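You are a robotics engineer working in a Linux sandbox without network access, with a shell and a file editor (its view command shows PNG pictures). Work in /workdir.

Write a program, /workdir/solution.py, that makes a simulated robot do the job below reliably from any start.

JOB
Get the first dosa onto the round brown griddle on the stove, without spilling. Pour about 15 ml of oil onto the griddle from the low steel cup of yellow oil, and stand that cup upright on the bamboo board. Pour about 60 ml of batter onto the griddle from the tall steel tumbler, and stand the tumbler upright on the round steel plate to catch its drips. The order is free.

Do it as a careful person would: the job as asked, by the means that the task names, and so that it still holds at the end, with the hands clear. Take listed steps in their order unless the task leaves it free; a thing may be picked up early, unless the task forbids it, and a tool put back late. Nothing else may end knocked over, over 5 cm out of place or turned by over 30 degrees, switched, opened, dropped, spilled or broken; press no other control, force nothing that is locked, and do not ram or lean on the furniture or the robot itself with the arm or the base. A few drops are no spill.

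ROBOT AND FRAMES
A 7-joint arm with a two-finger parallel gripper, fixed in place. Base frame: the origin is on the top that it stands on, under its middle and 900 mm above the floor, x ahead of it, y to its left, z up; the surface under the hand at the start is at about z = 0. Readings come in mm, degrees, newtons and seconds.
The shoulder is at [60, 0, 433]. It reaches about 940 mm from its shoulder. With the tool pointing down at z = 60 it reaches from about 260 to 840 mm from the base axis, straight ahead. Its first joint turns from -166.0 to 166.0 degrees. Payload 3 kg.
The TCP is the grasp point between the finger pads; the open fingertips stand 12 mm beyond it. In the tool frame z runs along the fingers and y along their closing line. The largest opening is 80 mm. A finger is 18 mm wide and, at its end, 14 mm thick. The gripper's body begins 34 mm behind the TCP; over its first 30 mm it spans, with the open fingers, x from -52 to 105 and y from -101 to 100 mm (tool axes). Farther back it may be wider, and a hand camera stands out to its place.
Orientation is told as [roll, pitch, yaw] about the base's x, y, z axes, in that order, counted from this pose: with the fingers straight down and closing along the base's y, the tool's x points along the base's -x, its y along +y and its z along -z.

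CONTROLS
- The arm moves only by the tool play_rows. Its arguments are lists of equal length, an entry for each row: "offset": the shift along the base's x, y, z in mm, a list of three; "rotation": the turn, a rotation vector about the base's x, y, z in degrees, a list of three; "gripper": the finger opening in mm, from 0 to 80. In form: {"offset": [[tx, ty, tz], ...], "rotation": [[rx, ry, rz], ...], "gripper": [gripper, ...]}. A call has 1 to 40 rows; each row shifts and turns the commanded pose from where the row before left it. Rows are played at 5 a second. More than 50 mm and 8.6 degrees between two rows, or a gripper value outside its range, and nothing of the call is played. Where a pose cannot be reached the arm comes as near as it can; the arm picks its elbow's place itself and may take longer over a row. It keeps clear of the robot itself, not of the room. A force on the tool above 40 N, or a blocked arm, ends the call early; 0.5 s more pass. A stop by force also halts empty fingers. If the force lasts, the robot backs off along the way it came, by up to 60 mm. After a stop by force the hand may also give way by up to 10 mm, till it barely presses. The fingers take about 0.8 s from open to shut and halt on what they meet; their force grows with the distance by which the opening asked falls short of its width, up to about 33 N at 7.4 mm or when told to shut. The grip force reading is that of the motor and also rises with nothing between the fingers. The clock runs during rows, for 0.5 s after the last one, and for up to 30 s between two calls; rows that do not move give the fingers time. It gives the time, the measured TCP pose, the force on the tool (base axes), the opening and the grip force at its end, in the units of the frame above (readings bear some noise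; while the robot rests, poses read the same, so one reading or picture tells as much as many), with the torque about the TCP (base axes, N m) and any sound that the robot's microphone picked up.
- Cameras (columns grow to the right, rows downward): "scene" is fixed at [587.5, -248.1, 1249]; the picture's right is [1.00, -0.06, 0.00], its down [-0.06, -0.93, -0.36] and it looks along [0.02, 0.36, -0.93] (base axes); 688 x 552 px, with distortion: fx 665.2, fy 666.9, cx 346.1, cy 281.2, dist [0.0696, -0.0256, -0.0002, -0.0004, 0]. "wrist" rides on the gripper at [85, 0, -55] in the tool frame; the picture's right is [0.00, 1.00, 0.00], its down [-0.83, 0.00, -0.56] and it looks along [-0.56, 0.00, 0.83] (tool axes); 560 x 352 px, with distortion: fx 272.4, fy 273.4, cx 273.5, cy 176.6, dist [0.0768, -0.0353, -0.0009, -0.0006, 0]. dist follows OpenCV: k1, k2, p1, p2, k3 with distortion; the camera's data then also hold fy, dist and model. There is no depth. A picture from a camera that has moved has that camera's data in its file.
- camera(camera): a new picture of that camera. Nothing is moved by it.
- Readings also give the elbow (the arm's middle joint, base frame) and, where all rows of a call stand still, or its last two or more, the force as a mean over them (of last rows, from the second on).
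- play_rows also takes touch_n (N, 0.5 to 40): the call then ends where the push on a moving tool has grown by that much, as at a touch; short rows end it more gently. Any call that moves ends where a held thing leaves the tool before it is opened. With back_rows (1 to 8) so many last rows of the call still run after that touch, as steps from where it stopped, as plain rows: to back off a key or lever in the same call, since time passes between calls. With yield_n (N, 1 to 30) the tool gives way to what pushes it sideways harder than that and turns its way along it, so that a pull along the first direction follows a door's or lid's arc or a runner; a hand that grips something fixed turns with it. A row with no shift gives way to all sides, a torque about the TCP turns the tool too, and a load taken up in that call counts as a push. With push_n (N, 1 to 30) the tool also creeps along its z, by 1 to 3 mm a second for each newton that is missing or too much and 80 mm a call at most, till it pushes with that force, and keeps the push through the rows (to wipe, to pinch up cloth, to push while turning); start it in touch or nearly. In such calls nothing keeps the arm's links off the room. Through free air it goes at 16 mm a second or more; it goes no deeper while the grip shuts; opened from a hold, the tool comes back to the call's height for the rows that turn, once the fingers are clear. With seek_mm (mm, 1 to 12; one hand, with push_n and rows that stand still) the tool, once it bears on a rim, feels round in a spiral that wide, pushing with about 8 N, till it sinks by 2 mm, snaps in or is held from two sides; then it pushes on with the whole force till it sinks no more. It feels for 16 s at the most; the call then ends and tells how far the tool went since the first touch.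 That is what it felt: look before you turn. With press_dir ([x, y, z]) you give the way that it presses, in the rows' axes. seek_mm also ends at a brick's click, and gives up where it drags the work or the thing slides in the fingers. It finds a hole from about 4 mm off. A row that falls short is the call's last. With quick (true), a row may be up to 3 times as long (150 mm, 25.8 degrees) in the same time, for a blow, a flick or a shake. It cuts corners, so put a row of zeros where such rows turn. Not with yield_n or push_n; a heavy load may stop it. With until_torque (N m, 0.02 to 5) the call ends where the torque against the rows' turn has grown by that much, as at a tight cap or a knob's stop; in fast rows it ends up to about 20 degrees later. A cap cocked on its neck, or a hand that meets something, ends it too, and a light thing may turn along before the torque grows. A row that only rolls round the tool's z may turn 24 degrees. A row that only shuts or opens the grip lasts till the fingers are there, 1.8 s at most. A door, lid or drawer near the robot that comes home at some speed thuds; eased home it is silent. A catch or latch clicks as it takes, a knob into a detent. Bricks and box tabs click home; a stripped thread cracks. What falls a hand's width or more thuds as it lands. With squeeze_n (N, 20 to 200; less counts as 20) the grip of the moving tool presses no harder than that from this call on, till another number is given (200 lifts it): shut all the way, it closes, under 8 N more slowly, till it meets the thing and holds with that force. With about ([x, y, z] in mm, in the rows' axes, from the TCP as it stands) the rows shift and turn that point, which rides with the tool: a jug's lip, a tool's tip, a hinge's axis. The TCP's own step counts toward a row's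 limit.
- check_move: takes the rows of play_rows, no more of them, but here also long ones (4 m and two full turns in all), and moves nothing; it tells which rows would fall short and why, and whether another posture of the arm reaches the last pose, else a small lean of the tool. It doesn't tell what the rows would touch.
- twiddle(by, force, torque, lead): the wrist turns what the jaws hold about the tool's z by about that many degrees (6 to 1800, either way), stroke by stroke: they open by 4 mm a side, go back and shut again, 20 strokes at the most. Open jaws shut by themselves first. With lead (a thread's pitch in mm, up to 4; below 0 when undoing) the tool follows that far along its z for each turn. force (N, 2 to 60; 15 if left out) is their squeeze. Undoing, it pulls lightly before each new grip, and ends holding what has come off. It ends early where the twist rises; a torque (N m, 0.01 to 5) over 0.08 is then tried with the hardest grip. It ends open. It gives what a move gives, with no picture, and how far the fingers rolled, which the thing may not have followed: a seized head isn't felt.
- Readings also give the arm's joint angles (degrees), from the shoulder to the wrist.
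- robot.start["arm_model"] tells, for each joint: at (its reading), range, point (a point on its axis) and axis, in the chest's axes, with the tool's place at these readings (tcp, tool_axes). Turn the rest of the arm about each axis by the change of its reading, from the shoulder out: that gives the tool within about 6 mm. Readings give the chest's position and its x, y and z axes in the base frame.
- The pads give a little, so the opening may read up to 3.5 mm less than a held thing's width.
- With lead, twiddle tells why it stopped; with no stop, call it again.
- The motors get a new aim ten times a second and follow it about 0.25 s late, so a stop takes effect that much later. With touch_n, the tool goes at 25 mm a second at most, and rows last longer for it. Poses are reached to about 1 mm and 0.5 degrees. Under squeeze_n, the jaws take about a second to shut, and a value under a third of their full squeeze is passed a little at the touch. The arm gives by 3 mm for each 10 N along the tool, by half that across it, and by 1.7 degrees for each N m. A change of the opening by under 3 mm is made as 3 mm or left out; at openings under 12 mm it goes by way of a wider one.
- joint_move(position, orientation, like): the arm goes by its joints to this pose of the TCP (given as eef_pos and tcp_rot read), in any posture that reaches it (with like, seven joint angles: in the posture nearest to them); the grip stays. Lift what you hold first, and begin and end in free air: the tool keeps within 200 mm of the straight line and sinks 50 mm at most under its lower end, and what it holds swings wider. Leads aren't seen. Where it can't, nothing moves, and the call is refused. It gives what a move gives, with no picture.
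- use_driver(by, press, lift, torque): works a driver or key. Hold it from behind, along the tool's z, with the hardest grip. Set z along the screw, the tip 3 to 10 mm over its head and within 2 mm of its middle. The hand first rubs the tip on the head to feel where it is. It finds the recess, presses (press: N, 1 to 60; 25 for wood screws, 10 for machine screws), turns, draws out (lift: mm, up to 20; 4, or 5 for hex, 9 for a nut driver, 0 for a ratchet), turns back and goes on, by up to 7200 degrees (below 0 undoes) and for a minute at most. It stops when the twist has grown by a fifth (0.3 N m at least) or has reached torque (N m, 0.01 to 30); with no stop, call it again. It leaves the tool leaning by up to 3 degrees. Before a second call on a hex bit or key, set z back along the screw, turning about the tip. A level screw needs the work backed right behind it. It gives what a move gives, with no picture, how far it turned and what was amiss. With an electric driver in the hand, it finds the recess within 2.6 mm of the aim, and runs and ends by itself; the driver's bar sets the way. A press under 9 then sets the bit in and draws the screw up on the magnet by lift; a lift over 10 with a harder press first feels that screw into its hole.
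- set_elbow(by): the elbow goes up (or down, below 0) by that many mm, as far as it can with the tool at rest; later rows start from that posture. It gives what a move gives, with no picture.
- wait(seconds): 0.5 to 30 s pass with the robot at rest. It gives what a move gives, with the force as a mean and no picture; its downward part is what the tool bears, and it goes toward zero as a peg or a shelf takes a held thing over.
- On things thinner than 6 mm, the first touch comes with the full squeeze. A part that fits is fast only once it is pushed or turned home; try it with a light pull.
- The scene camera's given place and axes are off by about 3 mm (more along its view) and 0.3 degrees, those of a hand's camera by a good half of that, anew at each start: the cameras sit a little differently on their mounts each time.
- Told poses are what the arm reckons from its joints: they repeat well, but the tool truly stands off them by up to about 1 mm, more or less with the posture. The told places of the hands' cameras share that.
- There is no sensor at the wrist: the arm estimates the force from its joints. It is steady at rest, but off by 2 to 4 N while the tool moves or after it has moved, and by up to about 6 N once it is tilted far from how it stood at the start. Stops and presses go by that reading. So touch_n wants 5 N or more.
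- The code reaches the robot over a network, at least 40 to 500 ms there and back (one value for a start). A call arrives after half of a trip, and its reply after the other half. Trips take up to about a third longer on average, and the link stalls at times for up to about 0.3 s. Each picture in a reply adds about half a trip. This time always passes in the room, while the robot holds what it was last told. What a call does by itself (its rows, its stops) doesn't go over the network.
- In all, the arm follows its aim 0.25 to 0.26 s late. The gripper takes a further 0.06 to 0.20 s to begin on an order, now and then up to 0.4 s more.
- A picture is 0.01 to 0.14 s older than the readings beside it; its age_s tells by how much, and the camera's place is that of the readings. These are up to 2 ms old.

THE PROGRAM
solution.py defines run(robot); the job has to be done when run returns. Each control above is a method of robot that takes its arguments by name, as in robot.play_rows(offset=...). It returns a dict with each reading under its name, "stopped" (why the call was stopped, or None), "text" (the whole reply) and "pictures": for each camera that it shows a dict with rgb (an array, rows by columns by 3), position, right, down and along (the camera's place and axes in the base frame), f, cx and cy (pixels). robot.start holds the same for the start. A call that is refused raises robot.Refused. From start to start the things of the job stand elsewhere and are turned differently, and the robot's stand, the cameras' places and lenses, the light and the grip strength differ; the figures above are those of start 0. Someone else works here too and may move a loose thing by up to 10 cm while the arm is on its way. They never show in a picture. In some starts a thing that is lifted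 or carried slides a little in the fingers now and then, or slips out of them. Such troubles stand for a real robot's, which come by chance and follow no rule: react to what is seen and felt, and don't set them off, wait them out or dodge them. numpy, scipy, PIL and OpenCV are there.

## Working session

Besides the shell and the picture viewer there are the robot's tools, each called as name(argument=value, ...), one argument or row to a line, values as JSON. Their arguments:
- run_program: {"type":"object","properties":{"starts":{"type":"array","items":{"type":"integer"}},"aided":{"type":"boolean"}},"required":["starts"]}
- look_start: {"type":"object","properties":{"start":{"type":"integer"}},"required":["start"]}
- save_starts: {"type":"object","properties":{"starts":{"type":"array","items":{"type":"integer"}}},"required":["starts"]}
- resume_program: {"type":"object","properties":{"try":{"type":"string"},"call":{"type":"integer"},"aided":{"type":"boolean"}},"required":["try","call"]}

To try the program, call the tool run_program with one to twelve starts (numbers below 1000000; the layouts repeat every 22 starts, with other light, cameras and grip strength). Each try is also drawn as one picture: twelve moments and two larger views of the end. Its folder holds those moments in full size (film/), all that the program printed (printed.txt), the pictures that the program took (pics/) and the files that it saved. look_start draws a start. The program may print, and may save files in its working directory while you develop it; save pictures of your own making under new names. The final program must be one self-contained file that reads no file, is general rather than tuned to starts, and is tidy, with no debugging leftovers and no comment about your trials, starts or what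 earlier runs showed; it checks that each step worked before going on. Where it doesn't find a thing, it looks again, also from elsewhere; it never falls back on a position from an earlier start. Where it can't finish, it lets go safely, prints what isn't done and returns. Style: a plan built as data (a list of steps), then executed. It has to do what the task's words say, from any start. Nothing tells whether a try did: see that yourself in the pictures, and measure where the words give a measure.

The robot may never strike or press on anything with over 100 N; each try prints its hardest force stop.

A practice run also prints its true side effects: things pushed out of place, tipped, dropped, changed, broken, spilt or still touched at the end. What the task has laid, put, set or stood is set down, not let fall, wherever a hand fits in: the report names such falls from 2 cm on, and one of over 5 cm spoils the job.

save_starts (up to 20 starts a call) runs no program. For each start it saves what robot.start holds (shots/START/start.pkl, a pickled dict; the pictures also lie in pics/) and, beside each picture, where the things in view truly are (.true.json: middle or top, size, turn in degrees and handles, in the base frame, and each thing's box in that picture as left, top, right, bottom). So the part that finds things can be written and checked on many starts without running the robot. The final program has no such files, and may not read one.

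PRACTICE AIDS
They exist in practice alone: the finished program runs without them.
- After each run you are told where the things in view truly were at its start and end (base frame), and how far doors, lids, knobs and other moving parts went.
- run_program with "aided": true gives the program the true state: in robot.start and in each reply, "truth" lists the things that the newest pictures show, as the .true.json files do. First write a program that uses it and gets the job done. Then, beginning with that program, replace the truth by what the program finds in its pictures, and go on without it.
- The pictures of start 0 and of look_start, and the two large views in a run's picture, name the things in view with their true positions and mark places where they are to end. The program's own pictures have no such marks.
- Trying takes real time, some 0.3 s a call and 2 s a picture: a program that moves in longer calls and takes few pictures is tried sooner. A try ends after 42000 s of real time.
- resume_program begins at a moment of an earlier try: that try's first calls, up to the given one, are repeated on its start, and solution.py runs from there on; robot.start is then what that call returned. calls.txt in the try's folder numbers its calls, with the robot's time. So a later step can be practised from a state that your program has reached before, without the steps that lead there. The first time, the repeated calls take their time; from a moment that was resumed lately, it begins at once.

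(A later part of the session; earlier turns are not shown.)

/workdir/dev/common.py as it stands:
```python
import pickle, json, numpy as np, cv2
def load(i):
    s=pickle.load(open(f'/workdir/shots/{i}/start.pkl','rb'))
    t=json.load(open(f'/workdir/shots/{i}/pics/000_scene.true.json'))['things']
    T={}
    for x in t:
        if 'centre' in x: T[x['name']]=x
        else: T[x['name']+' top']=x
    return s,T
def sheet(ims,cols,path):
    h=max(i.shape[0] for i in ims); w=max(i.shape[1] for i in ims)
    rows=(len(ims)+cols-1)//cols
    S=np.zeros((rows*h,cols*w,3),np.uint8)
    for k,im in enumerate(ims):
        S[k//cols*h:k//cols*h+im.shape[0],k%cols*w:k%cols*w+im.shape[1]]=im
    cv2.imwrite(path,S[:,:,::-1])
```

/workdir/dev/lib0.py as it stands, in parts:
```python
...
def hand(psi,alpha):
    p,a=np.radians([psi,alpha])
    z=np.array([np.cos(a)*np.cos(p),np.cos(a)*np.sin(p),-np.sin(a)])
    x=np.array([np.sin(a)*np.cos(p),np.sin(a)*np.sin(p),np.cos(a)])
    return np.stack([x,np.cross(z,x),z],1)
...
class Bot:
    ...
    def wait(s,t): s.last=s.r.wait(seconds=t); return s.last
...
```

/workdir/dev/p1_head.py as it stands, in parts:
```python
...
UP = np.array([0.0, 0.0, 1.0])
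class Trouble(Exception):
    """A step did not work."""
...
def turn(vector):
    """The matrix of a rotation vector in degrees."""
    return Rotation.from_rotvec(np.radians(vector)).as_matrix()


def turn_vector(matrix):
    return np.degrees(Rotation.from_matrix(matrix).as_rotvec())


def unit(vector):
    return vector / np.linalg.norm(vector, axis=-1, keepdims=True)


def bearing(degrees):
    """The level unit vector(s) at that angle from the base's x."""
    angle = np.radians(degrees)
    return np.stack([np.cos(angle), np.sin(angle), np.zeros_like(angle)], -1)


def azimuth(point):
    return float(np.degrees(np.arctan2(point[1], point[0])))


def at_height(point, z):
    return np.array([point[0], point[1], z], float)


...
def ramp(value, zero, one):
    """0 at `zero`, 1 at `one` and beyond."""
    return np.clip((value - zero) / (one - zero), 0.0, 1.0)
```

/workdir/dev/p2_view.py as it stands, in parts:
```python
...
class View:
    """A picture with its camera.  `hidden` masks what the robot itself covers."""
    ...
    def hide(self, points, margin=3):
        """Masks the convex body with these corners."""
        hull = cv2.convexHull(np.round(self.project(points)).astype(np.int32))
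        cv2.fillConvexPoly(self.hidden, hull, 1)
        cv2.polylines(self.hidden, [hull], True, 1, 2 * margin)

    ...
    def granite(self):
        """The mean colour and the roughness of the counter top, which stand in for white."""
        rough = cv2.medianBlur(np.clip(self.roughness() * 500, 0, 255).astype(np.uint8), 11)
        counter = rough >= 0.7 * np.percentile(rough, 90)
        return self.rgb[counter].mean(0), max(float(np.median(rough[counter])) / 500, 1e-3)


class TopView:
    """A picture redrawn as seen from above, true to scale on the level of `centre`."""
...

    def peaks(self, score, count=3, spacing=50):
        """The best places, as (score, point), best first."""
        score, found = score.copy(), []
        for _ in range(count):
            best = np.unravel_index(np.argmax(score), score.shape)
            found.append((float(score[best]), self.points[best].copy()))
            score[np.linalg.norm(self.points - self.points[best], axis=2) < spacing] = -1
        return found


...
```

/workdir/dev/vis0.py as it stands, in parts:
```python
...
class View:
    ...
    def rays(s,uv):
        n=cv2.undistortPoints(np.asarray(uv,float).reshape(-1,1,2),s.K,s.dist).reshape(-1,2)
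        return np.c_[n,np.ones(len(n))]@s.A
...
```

```bash
cd /workdir/dev; cat > v1.py <<'E'
from common import *
import os
exec(open('p1_head.py').read()+open('p2_view.py').read())
ims=[]
for i in (0,5,17,21,30,39):
    s,T=load(i); v=View(s['pictures']['scene']); g=v.granite()
    gr=[802.6,-328.8] if i%22==17 else [800,335]
    top=TopView(v,g,np.array([*gr,95]),560,2.2)
    im=np.clip(np.exp(top.log)*110,0,255)*top.seen[...,None]
    ims.append(im[::-1].astype(np.uint8))
sheet(ims,3,'../viz/a.png')
for i in range(22):
    s,T=load(i); print(i,s['eef_pos'],s['tcp_rot'],s['joint angles'],T['steel tumbler']['centre'],T['oil cup']['centre'])
print(T.keys()); print(json.dumps(T)[:3000]); print(s['arm_model']['range'])
E
python3 v1.py; cat e5.py
```

```text
0 [322.8, 316.7, 421.5] [0.0, 0.0, 0.1] [49.0, -23.0, 1.2, 144.1, 0.6, 58.9, 49.8] [656.0, 56.0, 49.0] [699.0, -78.0, 22.0]
1 [480.0, 71.6, 410.3] [0.1, 0.0, -0.3] [7.6, -19.6, 1.9, 142.8, 0.9, 56.8, 9.2] [584.0, -33.0, 49.0] [852.0, -69.0, 22.0]
2 [376.5, 137.8, 394.2] [0.0, 0.0, 0.0] [22.4, -34.3, 1.1, 157.2, 0.8, 57.1, 22.9] [743.0, -94.0, 49.0] [817.0, 25.0, 22.0]
3 [459.6, 135.8, 459.5] [0.0, 0.0, -0.1] [17.1, -23.2, 1.5, 138.5, 0.6, 64.7, 18.3] [773.0, 15.0, 49.0] [824.0, -108.0, 22.0]
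4 [414.0, -20.5, 453.0] [0.0, 0.2, 0.3] [10.8, -36.7, -12.4, 149.1, -8.1, 67.3, 3.6] [577.0, 47.0, 49.0] [800.0, 27.0, 22.0]
5 [357.7, 279.8, 400.0] [-0.1, 0.0, 0.1] [40.7, -22.1, 2.5, 146.6, 1.1, 55.6, 42.3] [696.0, -112.0, 49.0] [601.0, 54.0, 22.0]
6 [283.5, 248.1, 414.9] [0.0, 0.0, 0.0] [46.3, -38.3, 1.6, 156.7, 1.2, 61.6, 47.1] [615.0, -12.0, 49.0] [863.0, 33.0, 22.0]
7 [470.1, 239.7, 445.8] [0.0, 0.0, 0.0] [26.8, -13.1, 3.4, 130.9, 0.9, 62.1, 29.6] [714.0, -3.0, 49.0] [880.0, 12.0, 22.0]
8 [416.4, 248.7, 381.6] [0.0, 0.0, 0.0] [41.6, -15.9, -6.6, 143.8, -2.3, 52.1, 36.7] [744.0, 56.0, 49.0] [890.0, -13.0, 22.0]
9 [397.3, -95.5, 456.7] [0.0, 0.0, 0.0] [-0.7, -37.9, -13.3, 149.3, -8.7, 68.1, -8.0] [642.0, -19.0, 49.0] [776.0, -26.0, 22.0]
10 [479.6, 72.7, 400.8] [0.0, 0.0, -0.1] [8.3, -19.0, 1.4, 143.7, 0.6, 55.3, 9.4] [583.0, 18.0, 49.0] [802.0, 67.0, 22.0]
11 [498.7, 93.1, 378.1] [0.0, 0.0, 0.0] [10.1, -13.1, 1.9, 141.6, 0.5, 51.4, 11.6] [642.0, -117.0, 49.0] [820.0, 5.0, 22.0]
12 [293.7, 378.2, 379.6] [0.0, 0.0, 0.0] [56.9, -14.0, 1.3, 142.2, 0.4, 51.7, 58.0] [673.0, 98.0, 49.0] [818.0, 75.0, 22.0]
13 [472.3, 110.9, 451.0] [0.0, 0.0, -0.1] [12.6, -21.9, 2.2, 138.6, 0.9, 63.3, 14.3] [674.0, -114.0, 49.0] [842.0, 51.0, 22.0]
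14 [232.2, 327.6, 413.3] [0.0, 0.0, 0.0] [61.0, -30.6, 1.2, 151.5, 0.7, 59.1, 61.7] [718.0, -100.0, 49.0] [786.0, 33.0, 22.0]
15 [478.9, -117.1, 404.6] [0.1, 0.0, -0.2] [-12.4, -17.6, -3.1, 141.8, -1.1, 55.9, -14.6] [640.0, 19.0, 49.0] [798.0, 2.0, 22.0]
16 [524.7, -28.1, 395.4] [0.0, 0.0, 0.1] [-0.5, -11.6, -2.8, 137.3, -0.7, 54.3, -3.0] [605.0, 47.0, 49.0] [801.0, 2.0, 22.0]
17 [445.5, -220.0, 436.8] [-0.1, -0.1, 0.1] [-4.4, -19.9, -23.7, 137.2, -9.0, 61.3, -22.6] [342.0, -371.0, 49.0] [647.0, -561.0, 22.0]
18 [463.0, -223.3, 404.6] [0.0, 0.1, 0.0] [10.7, -16.6, -38.2, 137.0, -12.2, 56.9, -19.6] [630.0, -7.0, 49.0] [883.0, -3.0, 22.0]
19 [435.0, 128.5, 471.1] [0.0, 0.0, 0.0] [17.6, -28.4, 1.1, 141.1, 0.6, 67.2, 18.4] [604.0, 8.0, 49.0] [780.0, 50.0, 22.0]
20 [430.1, 224.6, 436.0] [0.0, 0.0, 0.0] [29.5, -20.0, 1.6, 139.2, 0.6, 60.8, 30.7] [628.0, -17.0, 49.0] [839.0, -67.0, 22.0]
21 [295.4, 307.7, 380.3] [0.0, 0.0, 0.0] [51.5, -24.5, 1.1, 151.8, 0.6, 52.6, 52.1] [610.0, -88.0, 49.0] [814.0, 97.0, 22.0]
dict_keys(['oil cup', 'tawa griddle', 'bamboo board top', 'steel tumbler', 'steel plate top', 'bamboo board', 'salt tin lid', 'red check tea towel'])
{"oil cup": {"name": "oil cup", "centre": [814.0, 97.0, 22.0], "size": [84.0, 82.0, 45.0], "yaw": -175.0, "tilt": 0, "foot_top_z": [0.0, 45.0], "box": [396, 232, 425, 262]}, "tawa griddle": {"name": "tawa griddle", "centre": [874.0, 277.0, 154.0], "size": [469.0, 281.0, 57.0], "yaw": -38.0, "tilt": 0, "foot_top_z": [126.0, 183.0], "handles": [[997.0, 181.0, 163.0]], "box": [284, 146, 446, 246]}, "bamboo board top": {"name": "bamboo board", "top": [290.0, 280.0, 18.0], "size": [430.0, 280.0], "yaw": 0.0}, "steel tumbler": {"name": "steel tumbler", "centre": [610.0, -88.0, 49.0], "size": [76.0, 74.0, 98.0], "yaw": 125.0, "tilt":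 0, "foot_top_z": [0.0, 98.0], "box": [426, 320, 458, 351]}, "steel plate top": {"name": "steel plate", "top": [279.0, -41.0, 4.0], "size": [159.0, 159.0], "yaw": 83.0}, "bamboo board": {"name": "bamboo board", "centre": [290.0, 280.0, 9.0], "size": [470.0, 320.0, 18.0], "yaw": 0.0, "tilt": 0, "foot_top_z": [0.0, 18.0], "box": [169, 281, 353, 474]}, "salt tin lid": {"name": "salt tin lid", "centre": [130.0, 535.0, 56.0], "size": [76.0, 74.0, 37.0], "yaw": 0.0, "tilt": 0, "foot_top_z": [37.0, 74.0], "handles": [[130.0, 535.0, 68.0]], "box": [134, 372, 148, 377]}, "red check tea towel": {"name": "red check tea towel", "centre": [359.0, 545.0, 3.0], "corners": [[458.0, 618.0, 1.0], [260.0, 621.0, 1.0], [261.0, 472.0, 1.0], [461.0, 469.0, 1.0]], "top_z": 14.0, "own_corners": [[461.0, 469.0, 1.0], [462.0, 475.0, 3.0], [454.0, 473.0, 4.0], [452.0, 471.0, 7.0]], "lies_open": 0.26, "box": [176, 271, 239, 318]}}
[[-164.0, 164.0], [-99.0, 99.0], [-164.0, 164.0], [6.0, 174.0], [-164.0, 164.0], [-33.0, 179.0], [-209.0, 119.0]]
def tr(r,name):
    t=truth(r,name); return t and (t['centre'],t['tilt'])
def run(robot):
    b=Bot(robot); K=Kin(robot.start)
    try: work(robot,b,K)
    finally: b.save()
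def work(robot,b,K):
    oil=np.array(truth(robot.start,'oil cup')['centre']); tum=np.array(truth(robot.start,'steel tumbler')['centre'])
    for name,c,top,rr,angles in(('steel tumbler',tum,98,36,[30,50,58,62,66,69,72,75,78,81]),('oil cup',oil,45,39,[20,30,36,40,43,46,49,52,55])):
        psi=azim(c)-70
        if name[0]=='s':
            R=hand(psi,45); p=np.array([c[0],c[1],82])-R[:,2]*5
            q,e=K.ik(p+UP*120,R,[20,40,-10,110,0,0,-100]); b.jmove(p+UP*120-hd(psi)*50,R,q)
            b.move(p-hd(psi)*50,R); b.snap(tag='pre'); b.move(p,R,v=6,touch_n=8); op=80
            X=np.array([770,325.])
        else:
            p,R=grasp(c,top,psi,75,7,35,12)
            b.move(p+UP*120,R); b.jaws(26); op=26
            b.move(p+UP*35,R); b.move(p,R,v=10,touch_n=8); X=np.array([785,335.])
        b.say('at'); b.snap(tag='at')
        b.jaws(0,3); g=b.last['finger_gap']
        b.move(p+UP*20,R,v=6,smooth=True); rp=b.snap(tag='up'); print(g,b.last['finger_gap'],tr(rp,name))
        if abs(b.last['finger_gap']-g)>2.5 or truth(rp,name)['tilt']>10: return
        lip=np.array([c[0],c[1],top])+hd(psi)*rr-p
        b.move([p[0],p[1],175+top],v=20,smooth=True)
        psi2=24-85; Z=rot(UP*(psi2-psi)); R=Z@R; lip=Z@lip
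        def pose(th):
            M=rot(np.cross(UP,hd(psi2))*th)
            L=np.r_[X,max(175 if name[0]=='s' else 185,160+top*np.cos(np.radians(th)))]
            return L-M@lip,M@R
        pp,RR=pose(20); b.move(pp+UP*10,R,v=20,w=4,smooth=True); b.say('over'); rp=b.snap(tag=name+' 0'); print(tr(rp,name))
        th=0
        for a in angles:
            n=int(abs(a-th)/2)+2
            if th==0: b.move(*pose(a),v=5,w=2,smooth=True)
            else: path(b,[pose(th+(a-th)*f) for f in ease(n)])
            th=a
            rp=b.snap(tag=f'{name} {a}'); print(a,b.last['t'],b.last['eef_pos'],b.last['finger_gap'],b.last['stopped'],tr(rp,name))
            if b.last['stopped']: return
            if a>=angles[3]:
                b.wait(4); rp=b.snap(tag=f'{name} {a} late')
        b.say('end'); b.snap('scene')
        path(b,[pose(20+(th-20)*(1-f)) for f in ease(25)]); b.move(pose(20)[0]+UP*10,R,w=3,smooth=True); b.wait(2); rp=b.snap(tag=name+' back'); print(tr(rp,name))
        Z=rot(UP*(psi-psi2))
        b.move([p[0],p[1],175+top],Z@R,v=20,w=4,smooth=True)
        b.move(p+UP*15,v=15,smooth=True); b.move(p-UP*6,v=3,touch_n=6); b.say('set'); b.jaws(op,2)
        if op==80: b.move(b.p-hd(psi)*50,v=10)
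        b.move(b.p+UP*120); rp=b.snap(tag='left'); print(tr(rp,name))
        b.move([p[0],p[1],300]); b.move([760,360,300],hand(-30,56)); rp=b.snap(tag='griddle')
        b.move([p[0],p[1],300])
```

View /workdir/viz/a.png

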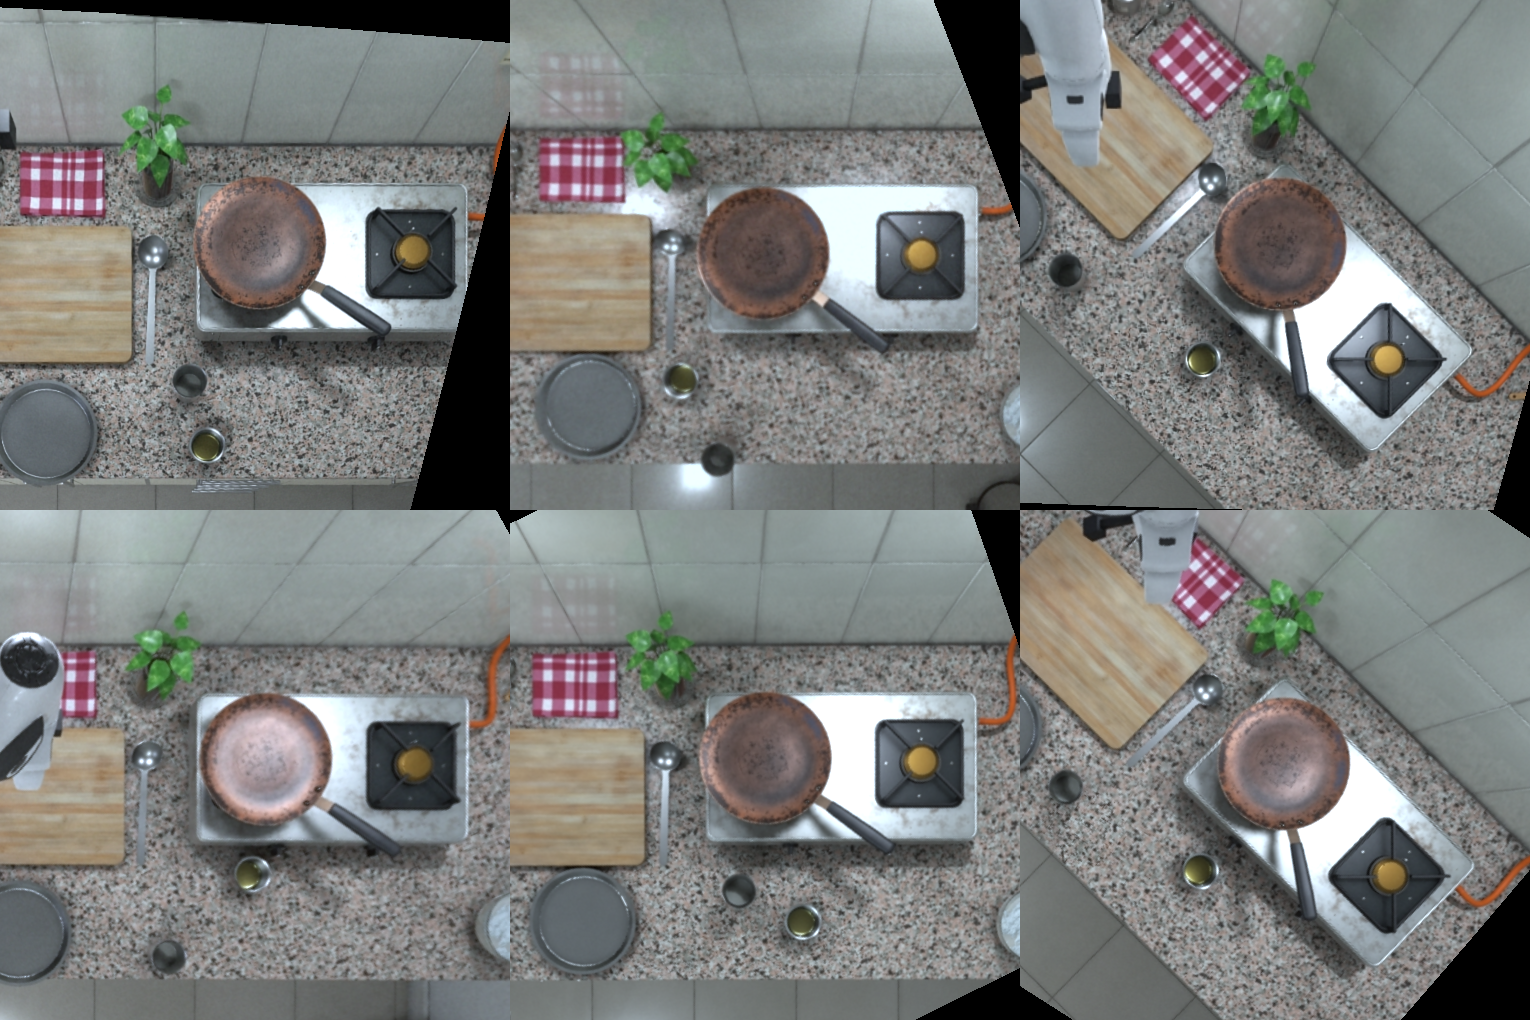

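```bash
cd /workdir/dev; cat > t2.py <<'E'
from common import *
import os,sys,time
exec(open('p1_head.py').read()+open('p2_view.py').read())
def best_bearing(top, centre, values, inside, outside):
    angles=np.arange(-180,180,2.0)
    def mean(local):
        local=np.asarray(local,float)
        pts=centre+local[None,:,:1]*bearing(angles)[:,None]+local[None,:,1:]*bearing(angles+90)[:,None]
        idx=np.round((pts-top.points[0,0])/top.step).astype(int)
        seen=top.seen[idx[...,1],idx[...,0]]
        return (values[idx[...,1],idx[...,0]]*seen).sum(1)/np.maximum(seen.sum(1),0.5*len(local))
    sc=mean(inside)-mean(outside)
    k=np.argmax(sc); far=np.abs((angles-angles[k]+180)%360-180)>25
    return angles[k],sc[k],sc[far].max()
ids=sorted(int(d) for d in os.listdir('../shots'))
out=[]
for i in ids:
    s,T=load(i); v=View(s['pictures']['scene']); g=v.granite()
    gr=np.array([802.6,-328.8,0] if i%22==17 else [800,335,0])+[4,-4,0]; o=-45 if i%22==17 else 0
    top=TopView(v,g,at_height(gr,95),600,3)
    us=np.arange(-120,470,10)
    a=best_bearing(top,at_height(gr,95),top.smooth,[(u,w) for u in us for w in(-145,145)],[(u,w) for u in us for w in(-195,195)])
    top=TopView(v,g,at_height(gr,170),600,3)
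    us=np.arange(190,320,5)
    b=best_bearing(top,at_height(gr,170),ramp(top.light,1,0.5)*top.smooth,[(u,w) for u in us for w in(-4,4)],[(u,w) for u in us for w in(-32,32)])
    out.append((i,a[0]-o,a[1],a[2],b[0]-o,b[1],b[2]))
np.set_printoptions(precision=2,suppress=True,linewidth=200)
out=np.array(out); print(np.percentile(out,[0,5,50,95,100],axis=0)); print(out[(abs(out[:,1])>3)|(abs(out[:,4]+38)>4)])
E
python3 t2.py; grep -v "^$" ../runs/007_start0/printed.txt | cut -c1-260 | head -60
```

```text
[[  0.    -4.     0.42   0.19 -94.     0.09   0.05]
 [  2.95  -2.     0.45   0.23 -80.05   0.17   0.06]
 [ 29.5    0.     0.6    0.33 -14.     0.29   0.16]
 [ 56.05   0.     0.71   0.43   8.3    0.48   0.37]
 [ 61.     2.     0.74   0.46 158.     0.67   0.5 ]]
[[  0.     0.     0.66   0.31 -20.     0.27   0.24]
 [  2.     0.     0.54   0.25 -14.     0.42   0.16]
 [  3.     0.     0.58   0.38 -10.     0.3    0.07]
 [  5.     0.     0.63   0.4  -12.     0.24   0.13]
 [  6.     0.     0.6    0.33 -18.     0.18   0.12]
 [  7.     0.     0.67   0.26 -12.     0.51   0.47]
 [ 10.     0.     0.64   0.32 -14.     0.37   0.21]
 [ 11.     0.     0.63   0.23   8.     0.09   0.07]
 [ 12.     0.     0.53   0.37  -8.     0.21   0.16]
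 [ 13.     0.     0.67   0.4  -80.     0.27   0.26]
 [ 14.     0.     0.54   0.33 -12.     0.35   0.18]
 [ 16.    -2.     0.43   0.35 -12.     0.3    0.1 ]
 [ 17.    -1.     0.56   0.31 -81.     0.23   0.13]
 [ 18.     0.     0.63   0.43 -10.     0.29   0.17]
 [ 19.     0.     0.52   0.4  -90.     0.21   0.19]
 [ 20.     2.     0.42   0.29  14.     0.28   0.06]
 [ 21.     0.     0.61   0.27 -14.     0.47   0.14]
 [ 22.     0.     0.67   0.46 -10.     0.2    0.1 ]
 [ 23.    -2.     0.42   0.3  -10.     0.32   0.09]
 [ 24.    -2.     0.53   0.34 -18.     0.2    0.15]
 [ 25.     0.     0.57   0.35 -10.     0.32   0.06]
 [ 26.    -2.     0.58   0.33 -18.     0.16   0.15]
 [ 27.     0.     0.45   0.31  -8.     0.26   0.05]
 [ 29.     0.     0.64   0.32 -14.     0.24   0.12]
 [ 30.     0.     0.66   0.33 -16.     0.21   0.2 ]
 [ 31.     0.     0.62   0.24 -14.     0.32   0.13]
 [ 34.     0.     0.59   0.27 -12.     0.48   0.43]
 [ 35.     0.     0.71   0.4  -80.     0.28   0.27]
 [ 36.     0.     0.64   0.34 -94.     0.24   0.22]
 [ 37.    -4.     0.48   0.25 158.     0.23   0.22]
 [ 38.     0.     0.51   0.29 -10.     0.38   0.17]
 [ 39.    -1.     0.55   0.29 -15.     0.28   0.19]
 [ 40.     0.     0.69   0.29 -14.     0.32   0.11]
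 [ 42.     0.     0.7    0.35 -14.     0.28   0.2 ]
 [ 43.     0.     0.5    0.31  -8.     0.31   0.09]
 [ 44.     0.     0.64   0.43 -10.     0.25   0.05]
 [ 45.    -2.     0.61   0.33 -18.     0.17   0.08]
 [ 46.     0.     0.56   0.34 154.     0.13   0.09]
 [ 47.    -2.     0.59   0.26 -18.     0.34   0.27]
 [ 50.     0.     0.68   0.34 -16.     0.26   0.22]
 [ 51.    -2.     0.65   0.36 -16.     0.29   0.16]
 [ 52.     0.     0.51   0.23 -10.     0.44   0.34]
 [ 53.     0.     0.71   0.28 -14.     0.38   0.17]
 [ 54.     0.     0.59   0.4  -10.     0.24   0.15]
 [ 55.    -2.     0.63   0.32 -14.     0.34   0.31]
 [ 56.     0.     0.56   0.4  -10.     0.26   0.09]
 [ 58.     0.     0.49   0.37  -6.     0.21   0.14]
 [ 61.    -3.     0.58   0.24 -15.     0.36   0.19]]
at t 7.3 [653.9, 58.7, 85.7] [-0.1, 45.0, 115.3] F [-1.4, 2.6, -1.8] T [-0.17, 0.04, 0.03] gap 80.2 0.2 q [24.7, 46.3, -12.1, 109.9, -68.4, 38.9, -38.0] None []
73.0 73.0 ([656.0, 56.0, 68.0], 0)
over t 21.6 [750.5, 360.3, 263.5] [-0.2, 45.0, 118.8] F [0.8, 0.5, -2.5] T [0.33, 0.29, -0.36] gap 70.3 32.6 q [37.6, 62.6, -0.4, 50.2, -45.0, 79.6, -67.9] None []
([757.0, 360.0, 231.0], 5)
30 27.8 [750.8, 360.4, 253.5] 65.7 None ([751.0, 359.0, 222.0], 11)
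50 31.1 [753.1, 355.5, 245.3] 65.7 None ([748.0, 364.0, 216.0], 31)
58 33.3 [754.7, 352.6, 239.4] 65.7 None ([747.0, 364.0, 211.0], 39)
62 35.0 [754.8, 351.2, 234.3] 65.7 None ([747.0, 365.0, 208.0], 43)
66 41.8 [757.9, 348.3, 230.5] 65.7 None ([749.0, 364.0, 205.0], 47)
69 48.3 [757.4, 347.5, 228.1] 65.7 None ([747.0, 364.0, 203.0], 50)
72 54.8 [757.8, 346.1, 223.1] 65.7 None ([748.0, 363.0, 200.0], 53)
75 61.4 [758.8, 344.5, 219.9] 65.7 None ([748.0, 363.0, 197.0], 56)
78 67.9 [760.2, 343.1, 216.9] 65.7 None ([749.0, 362.0, 195.0], 59)
81 74.4 [760.9, 341.3, 212.2] 65.7 None ([749.0, 361.0, 192.0], 62)
end t 79.4 [761.2, 340.8, 212.5] [-0.2, -36.0, 118.9] F [-3.7, 0.5, -1.2] T [-0.08, -0.32, -0.53] gap 65.7 32.4 q [2.5, 72.2, 35.2, 46.7, 2.0, 72.8, -102.5] None []
([758.0, 345.0, 236.0], 19)
set t 105.3 [654.4, 58.4, 81.3] [0.2, 45.2, 115.9] F [0.5, -0.4, 0.1] T [0.24, 0.31, 0.16] gap 65.7 33.1 q [24.3, 46.9, -11.5, 109.4, -69.3, 39.2, -37.6] stopped in row 7: the force on the tool changed by as much as was asked; the commanded pose now lies on th
([668.0, 21.0, 49.0], 0)
at t 123.7 [664.9, -86.1, 33.0] [-7.2, 14.6, 101.2] F [-0.1, 0.7, -1.5] T [0.01, -0.07, -0.07] gap 25.8 0.0 q [-1.7, 51.9, -8.3, 110.0, -35.6, 8.7, -73.6] None []
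4.9 4.9 ([698.0, -78.0, 42.0], 1)
over t 140.0 [734.7, 353.9, 214.4] [-7.1, 14.9, 117.2] F [-1.8, -0.8, -1.3] T [0.24, -0.38, -0.12] gap 4.9 32.5 q [22.2, 50.9, 11.1, 75.8, -31.0, 50.9, -70.1] None []
([765.0, 370.0, 203.0], 1)
20 144.6 [734.8, 353.8, 204.7] 4.9 None ([763.0, 374.0, 194.0], 20)
30 146.9 [735.2, 352.3, 208.0] 4.9 None ([763.0, 374.0, 199.0], 30)
36 148.9 [735.6, 352.4, 208.9] 4.9 None ([763.0, 375.0, 200.0], 36)
40 150.7 [736.5, 351.0, 210.5] 4.9 None ([763.0, 373.0, 203.0], 40)
43 157.2 [736.5, 349.9, 210.7] 4.9 None ([763.0, 373.0, 203.0], 43)
46 163.7 [736.9, 349.0, 211.0] 4.9 None ([763.0, 373.0, 204.0], 46)
49 170.2 [737.4, 348.5, 211.4] 4.9 None ([764.0, 372.0, 204.0], 49)
52 176.8 [738.9, 347.1, 210.9] 4.9 None ([765.0, 371.0, 204.0], 52)
55 183.3 [739.0, 345.8, 210.7] 4.9 None ([765.0, 370.0, 205.0], 55)
end t 188.3 [738.8, 346.0, 210.8] [-5.2, -40.2, 116.6] F [-3.2, 0.5, 2.5] T [-0.27, -0.34, -0.54] gap 4.9 33.0 q [-7.5, 65.1, 42.1, 70.1, 3.4, 55.4, -102.2] None []
([765.0, 370.0, 203.0], 1)
set t 215.8 [665.7, -85.6, 33.5] [-7.5, 14.8, 101.4] F [-0.8, 1.4, -1.2] T [-0.01, -0.13, -0.18] gap 4.9 33.6 q [-1.7, 51.9, -8.4, 109.8, -36.5, 8.4, -72.9] stopped in row 8: the force on the tool changed by as much as was asked; the commanded pose now lies on
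([698.0, -79.0, 22.0], 0)
```

```bash
cd /workdir/dev; cat > t2.py <<'E'
from common import *
import os,sys,time
exec(open('p1_head.py').read()+open('p2_view.py').read())
def spokes(top, values, along, across):
    angles=np.arange(-180,180,2.0)[:,None]
    pts=along[:,None]*bearing(angles)+across*bearing(angles+90)
    idx=np.round(pts/top.step).astype(int)+len(values)//2
    return values[idx[...,1],idx[...,0]]*top.seen[idx[...,1],idx[...,0]]
ids=sorted(int(d) for d in os.listdir('../shots'))
out=[]
angles=np.arange(-180,180,2.0)
def best(sc):
    k=np.argmax(sc); far=np.abs((angles-angles[k]+180)%360-180)>25
    return angles[k],sc[k],sc[far].max()
for i in ids:
    s,T=load(i); v=View(s['pictures']['scene']); g=v.granite()
    gr=np.array([802.6,-328.8,0] if i%22==17 else [800,335,0])+[4,-4,0]; o=-45 if i%22==17 else 0
    top=TopView(v,g,at_height(gr,95),600,3)
    us=np.arange(-120,470,10)
    a=best(sum(np.sign(170-abs(w))*spokes(top,top.smooth,us,w) for w in(-195,-145,145,195)).mean(1)/2)
    top=TopView(v,g,at_height(gr,165),600,3)
    us=np.arange(180,310,5); L=np.log(top.light)
    m,l,r=(spokes(top,L,us,w) for w in(0,-28,28))
    b=best(ramp(np.minimum(l,r)-m,0,0.4).mean(1))
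    out.append((i,a[0]-o,a[1],a[2],b[0]-o,b[1],b[2],T['tawa griddle']['yaw']-o))
np.set_printoptions(precision=2,suppress=True,linewidth=200)
out=np.array(out); print(np.percentile(out,[0,5,50,95,100],axis=0)); print(out[(abs(out[:,1])>4)|(abs(out[:,4]+38)>6)])
E
python3 t2.py
```

```text
[[  0.    -4.     0.42   0.19 -42.     0.5    0.3  -38.  ]
 [  2.95  -2.     0.45   0.23 -42.     0.55   0.32 -38.  ]
 [ 29.5    0.     0.59   0.33 -40.     0.7    0.38 -38.  ]
 [ 56.05   0.     0.68   0.43 -37.95   0.88   0.5  -38.  ]
 [ 61.     2.     0.69   0.46 -36.     0.94   0.52 -38.  ]]
[]
```

```bash
cd /workdir/dev; cat > p4_arm.py <<'E'


# ---------------------------------------------------------------- arm

def box(xs, ys, zs):
    return np.array([(x, y, z) for x in xs for y in ys for z in zs], float)


# Points on the hand's body, its side box and its camera, in the tool frame.
HAND = np.concatenate([box((-24, 24), np.linspace(-101, 101, 9), (-34, -105)),
                       box((-55,), (-13, 13), (-44, -80)),
                       box((96,), (-13, 13), (-48,)), box((109,), (-13, 13), (-67,))])
TOOL_AT_REST = np.diag([-1.0, 1.0, -1.0])


def fingers(gap):
    """The convex parts of both fingers in the tool frame."""
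    parts = [box((-10, 10), (0, 14), (-5, 13)),
             np.concatenate([box((-10, 10), (7, 14), (-4,)), box((-10, 10), (11, 26), (-20,))]),
             box((-11, 11), (10, 26), (-20, -34))]
    return [(part + [0, gap / 2, 0]) * [1, side, 1] for part in parts for side in (-1, 1)]


@dataclass(frozen=True)
class Pose:
    """The tool: its grasp point, and its axes as columns."""
    position: np.ndarray
    axes: np.ndarray

    @property
    def heading(self):
        """The level direction in which the hand's camera stands out."""
        return azimuth(self.axes[:, 1]) + 90

    def raised(self, by):
        return Pose(self.position + by * UP, self.axes)

    def at(self, z):
        return Pose(at_height(self.position, z), self.axes)

    def place(self, points):
        return self.position + points @ self.axes.T

    def outward(self, rim):
        return Rim(self.place(rim.centre), self.axes @ rim.axis)

    def inward(self, rim):
        return Rim((rim.centre - self.position) @ self.axes, rim.axis @ self.axes)


@dataclass(frozen=True)
class Block:
    """An obstacle: a rounded rectangle that stands up to the height of `top`."""
    top: np.ndarray
    radius: float
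    half: tuple = (0.0, 0.0)
    heading: float = 0.0

    def distance(self, points):
        local = (points - self.top) @ turn(self.heading * UP)
        level = np.linalg.norm(np.maximum(np.abs(local[:, :2]) - self.half, 0), axis=1) - self.radius
        return float(np.hypot(np.maximum(level, 0), np.maximum(local[:, 2], 0)).min())


class Kinematics:
    """The arm as a chain of turning axes."""

    def __init__(self, start):
        model = start["arm_model"]
        chest, origin = np.array(start["chest axes"]).T, np.array(start["chest position"])
        self.rest = np.array(model["at"])
        self.low, self.high = np.array(model["range"], float).T
        self.points = np.array(model["point"]) @ chest.T + origin
        self.axes = unit(np.array(model["axis"]) @ chest.T)
        self.tool = Pose(chest @ model["tcp"] + origin,
                         Rotation.from_matrix(chest @ np.array(model["tool_axes"]).T).as_matrix())

    def forward(self, joints):
        """The tool's pose, and a point and the axis of each joint."""
        rotation, shift, points, axes = np.eye(3), np.zeros(3), [], []
        for point, axis, step in zip(self.points, self.axes, turn(self.axes * (joints - self.rest)[:, None])):
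            points.append(rotation @ point + shift)
            axes.append(rotation @ axis)
            rotation, shift = rotation @ step, points[-1] - rotation @ step @ point
        tool = Pose(rotation @ self.tool.position + shift, rotation @ self.tool.axes)
        return tool, np.array(points), np.array(axes)

    def solve(self, pose, joints):
        """Joint angles near the given ones that reach the pose, and their least margin to a limit."""
        middle, half = (self.low + self.high) / 2, (self.high - self.low) / 2
        for count in range(40):
            tool, points, axes = self.forward(joints)
            error = np.r_[pose.position - tool.position,
                          200 * np.radians(turn_vector(pose.axes @ tool.axes.T))]
            if count >= 8 and np.abs(error).max() < 1:
                return joints, float((half - np.abs(joints - middle)).min())
            jacobian = np.r_[np.cross(axes, tool.position - points).T, 200 * axes.T]
            inverse = jacobian.T @ np.linalg.inv(jacobian @ jacobian.T + 25 * np.eye(6))
            relax = -0.1 * ((joints - middle) / half) ** 7 - 0.2 * np.radians(joints[2]) * np.eye(7)[2]
            step = inverse @ error + (count < 20) * (relax - inverse @ jacobian @ relax)
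            step *= min(1, 0.3 / (np.abs(step).max() + 1e-9))
            joints = np.clip(joints + np.degrees(step), self.low, self.high)
        return joints, 0.0


class Arm:
    """Smooth moves, the grip and the cameras."""

    def __init__(self, robot):
        self.robot = robot
        self.state = robot.start
        self.kinematics = Kinematics(robot.start)
        self.opening = float(np.clip(round(self.gap), 0, 80))

    @property
    def pose(self):
        axes = Rotation.from_euler("xyz", self.state["tcp_rot"], degrees=True).as_matrix() @ TOOL_AT_REST
        return Pose(np.array(self.state["eef_pos"], float), axes)

    @property
    def joints(self):
        return np.array(self.state["joint angles"], float)

    @property
    def gap(self):
        return self.state["finger_gap"]

    def play(self, poses, **options):
        """Plays a row for each pose.  Returns whether the rows were stopped."""
        poses = [self.pose, *poses]
        offsets = [(b.position - a.position).tolist() for a, b in zip(poses, poses[1:])]
        turns = [turn_vector(b.axes @ a.axes.T).tolist() for a, b in zip(poses, poses[1:])]
        for first in range(0, len(offsets), 40):
            rows = slice(first, first + 40)
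            self.state = self.robot.play_rows(offset=offsets[rows], rotation=turns[rows],
                                              gripper=[self.opening] * len(offsets[rows]), **options)
            if self.state["stopped"]:
                return True
        return False

    def glide(self, goal, twist=0.0, stride=30.0):
        """Goes straight to the goal, turning about the vertical the way round that is nearest to `twist`."""
        start = self.pose
        twist += (goal.heading - start.heading - twist + 180) % 360 - 180
        rest = turn_vector(turn(-twist * UP) @ goal.axes @ start.axes.T)
        shift = goal.position - start.position
        length = max(np.linalg.norm(shift) / stride, (abs(twist) + np.linalg.norm(rest)) / 8)
        stopped = self.play([Pose(start.position + share * shift,
                                  turn(share * twist * UP) @ turn(share * rest) @ start.axes)
                             for share in eased(length)])
        if stopped or np.linalg.norm(self.pose.position - goal.position) > 8:
            raise Trouble(f"the arm did not get to {np.round(goal.position)} ({self.state['stopped']})")

    def descend(self, depth, stride, force):
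        """Goes down until it touches something.  Returns whether it did."""
        start, count = self.pose, max(1, int(np.ceil(depth / stride)))
        return self.play([start.raised(-depth * (row + 1) / count) for row in range(count)], touch_n=force)

    def grip(self, opening):
        self.opening = float(opening)
        self.play([self.pose] * 3)

    def rest(self, seconds):
        self.state = self.robot.wait(seconds=seconds)

    def look(self, camera):
        """A new picture, with the robot masked."""
        view, pose = View(self.robot.camera(camera=camera)["pictures"][camera]), self.pose
        for part in fingers(self.gap):
            view.hide(pose.place(part), 4)
        if camera == "scene":
            view.hide(pose.place(HAND))
            chain = [np.zeros(3), *self.kinematics.forward(self.joints)[1], pose.place(-150 * UP)]
            ball = np.concatenate([80 * np.eye(3), -80 * np.eye(3), box(*[(-48, 48)] * 3)])
            for near, far in zip(chain, chain[1:]):
                view.hide(np.concatenate([near + ball, far + ball]))
        return view

    def choose(self, routes, obstacles, load=np.zeros((0, 3))):
        """Picks the route and the heading with most room for the joints and the hand.

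        A route gives the poses to be reached for a heading; earlier routes are preferred.
        Returns the route, the heading and the turn about the vertical that leads there.
        """
        here, best, choice = self.pose, -np.inf, None
        body = np.concatenate([HAND, load, *fingers(self.gap)])
        for rank, route in enumerate(routes):
            for twist in sorted(range(-290, 291, 10), key=abs):
                poses = route(here.heading + twist)
                room = min(block.distance(pose.place(body)) for pose in poses for block in obstacles)
                score = 2 * min(room / 30, 1) - abs(twist) / 900 - 0.25 * rank
                swing = (azimuth(poses[0].position) - azimuth(here.position) + 180) % 360 - 180
                joints = self.joints + [swing, 0, 0, 0, 0, 0, swing - twist]
                if room < 6 or score + 1 <= best or not self.kinematics.low[6] < joints[6] < self.kinematics.high[6]:
                    continue
                margin = 30.0
                for pose in poses:
                    joints, reserve = self.kinematics.solve(pose, joints)
                    margin = min(margin, reserve)
                    if margin < 4:
                        break
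                if margin >= 4 and score + margin / 30 > best:
                    best, choice = score + margin / 30, (route, here.heading + twist, twist)
        if choice is None:
            raise Trouble("no way of the hand is clear and within reach")
        return choice
E
python3 - <<'E'
s=open('p1_head.py').read()
s=s.rstrip('\n')+'''


def eased(length):
    """The shares of a way after each row, for a gentle start and stop and at most 1 / length a row."""
    count = int(np.ceil(length * np.pi / 2)) + 2
    return (1 - np.cos(np.linspace(0, np.pi, count + 1)[1:])) / 2
'''
open('p1_head.py','w').write(s)
s=open('p2_view.py').read()
s=s.replace('''    def peaks(self''','''    def rays(self, values, distances, aside):
        """`values` along a ray from the middle for each degree, shifted sideways by `aside`."""
        angles = np.arange(360.0)[:, None]
        offsets = distances[:, None] * bearing(angles) + aside * bearing(angles + 90)
        column, row, _ = np.round(offsets / self.step).astype(int).transpose(2, 0, 1) + len(values) // 2
        return (values * self.seen)[row, column]

    def peaks(self''')
open('p2_view.py','w').write(s)
E
grep -n "stopped" ../runs/*/printed.txt | cut -c1-600 | head -5; cat ../runs/007_start0/calls.txt | head -20
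```

```text
../runs/003_start0/printed.txt:16:taken dict_keys(['stopped', 'text', 'taken', 'truth', 'pictures'])
../runs/004_start0/printed.txt:10:set t 21.0 [628.8, 35.7, 99.0] [-7.2, 34.3, 121.3] F [-1.8, 1.1, -0.5] T [-0.06, -0.3, -0.11] gap 7.6 33.1 q [53.8, 53.6, -44.6, 128.3, -16.4, -4.0, -79.9] stopped in row 3: the force on the tool changed by as much as was asked; the commanded pose now lies on the row's line, as far along as the tool got []
../runs/004_start0/printed.txt:21:set t 41.9 [666.4, -92.2, 42.9] [-16.6, 33.5, 103.9] F [0.6, 1.3, -2.7] T [0.04, -0.13, 0.06] gap 6.8 33.3 q [35.4, 66.3, -41.4, 116.7, -14.9, -12.3, -72.8] stopped in row 3: the force on the tool changed by as much as was asked; the commanded pose now lies on the row's line, as far along as the tool got []
../runs/005_start0/printed.txt:34:set t 213.6 [629.0, 37.1, 108.3] [-18.6, 33.7, 114.8] F [-2.0, -0.4, 4.9] T [0.07, -0.39, -0.03] gap 0.0 25.2 q [54.9, 55.2, -43.5, 132.1, -1.1, -16.0, -87.4] stopped in row 3: the force on the tool changed by as much as was asked; the commanded pose now lies on the row's line, as far along as the tool got []
../runs/007_start0/printed.txt:17:set t 105.3 [654.4, 58.4, 81.3] [0.2, 45.2, 115.9] F [0.5, -0.4, 0.1] T [0.24, 0.31, 0.16] gap 65.7 33.1 q [24.3, 46.9, -11.5, 109.4, -69.3, 39.2, -37.6] stopped in row 7: the force on the tool changed by as much as was asked; the commanded pose now lies on the row's line, as far along as the tool got []
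1 3.1 s joint_move
2 4.3 s play_rows
3 4.5 s camera
4 7.3 s play_rows
5 7.5 s camera
6 9.1 s play_rows
7 11.3 s play_rows
8 11.5 s camera
9 15.5 s play_rows
10 21.6 s play_rows
11 21.8 s camera
12 27.8 s play_rows
13 27.9 s camera
14 31.1 s play_rows
15 31.3 s camera
16 33.3 s play_rows
17 33.5 s camera
18 35.0 s play_rows
19 35.2 s camera
20 40.0 s wait
```

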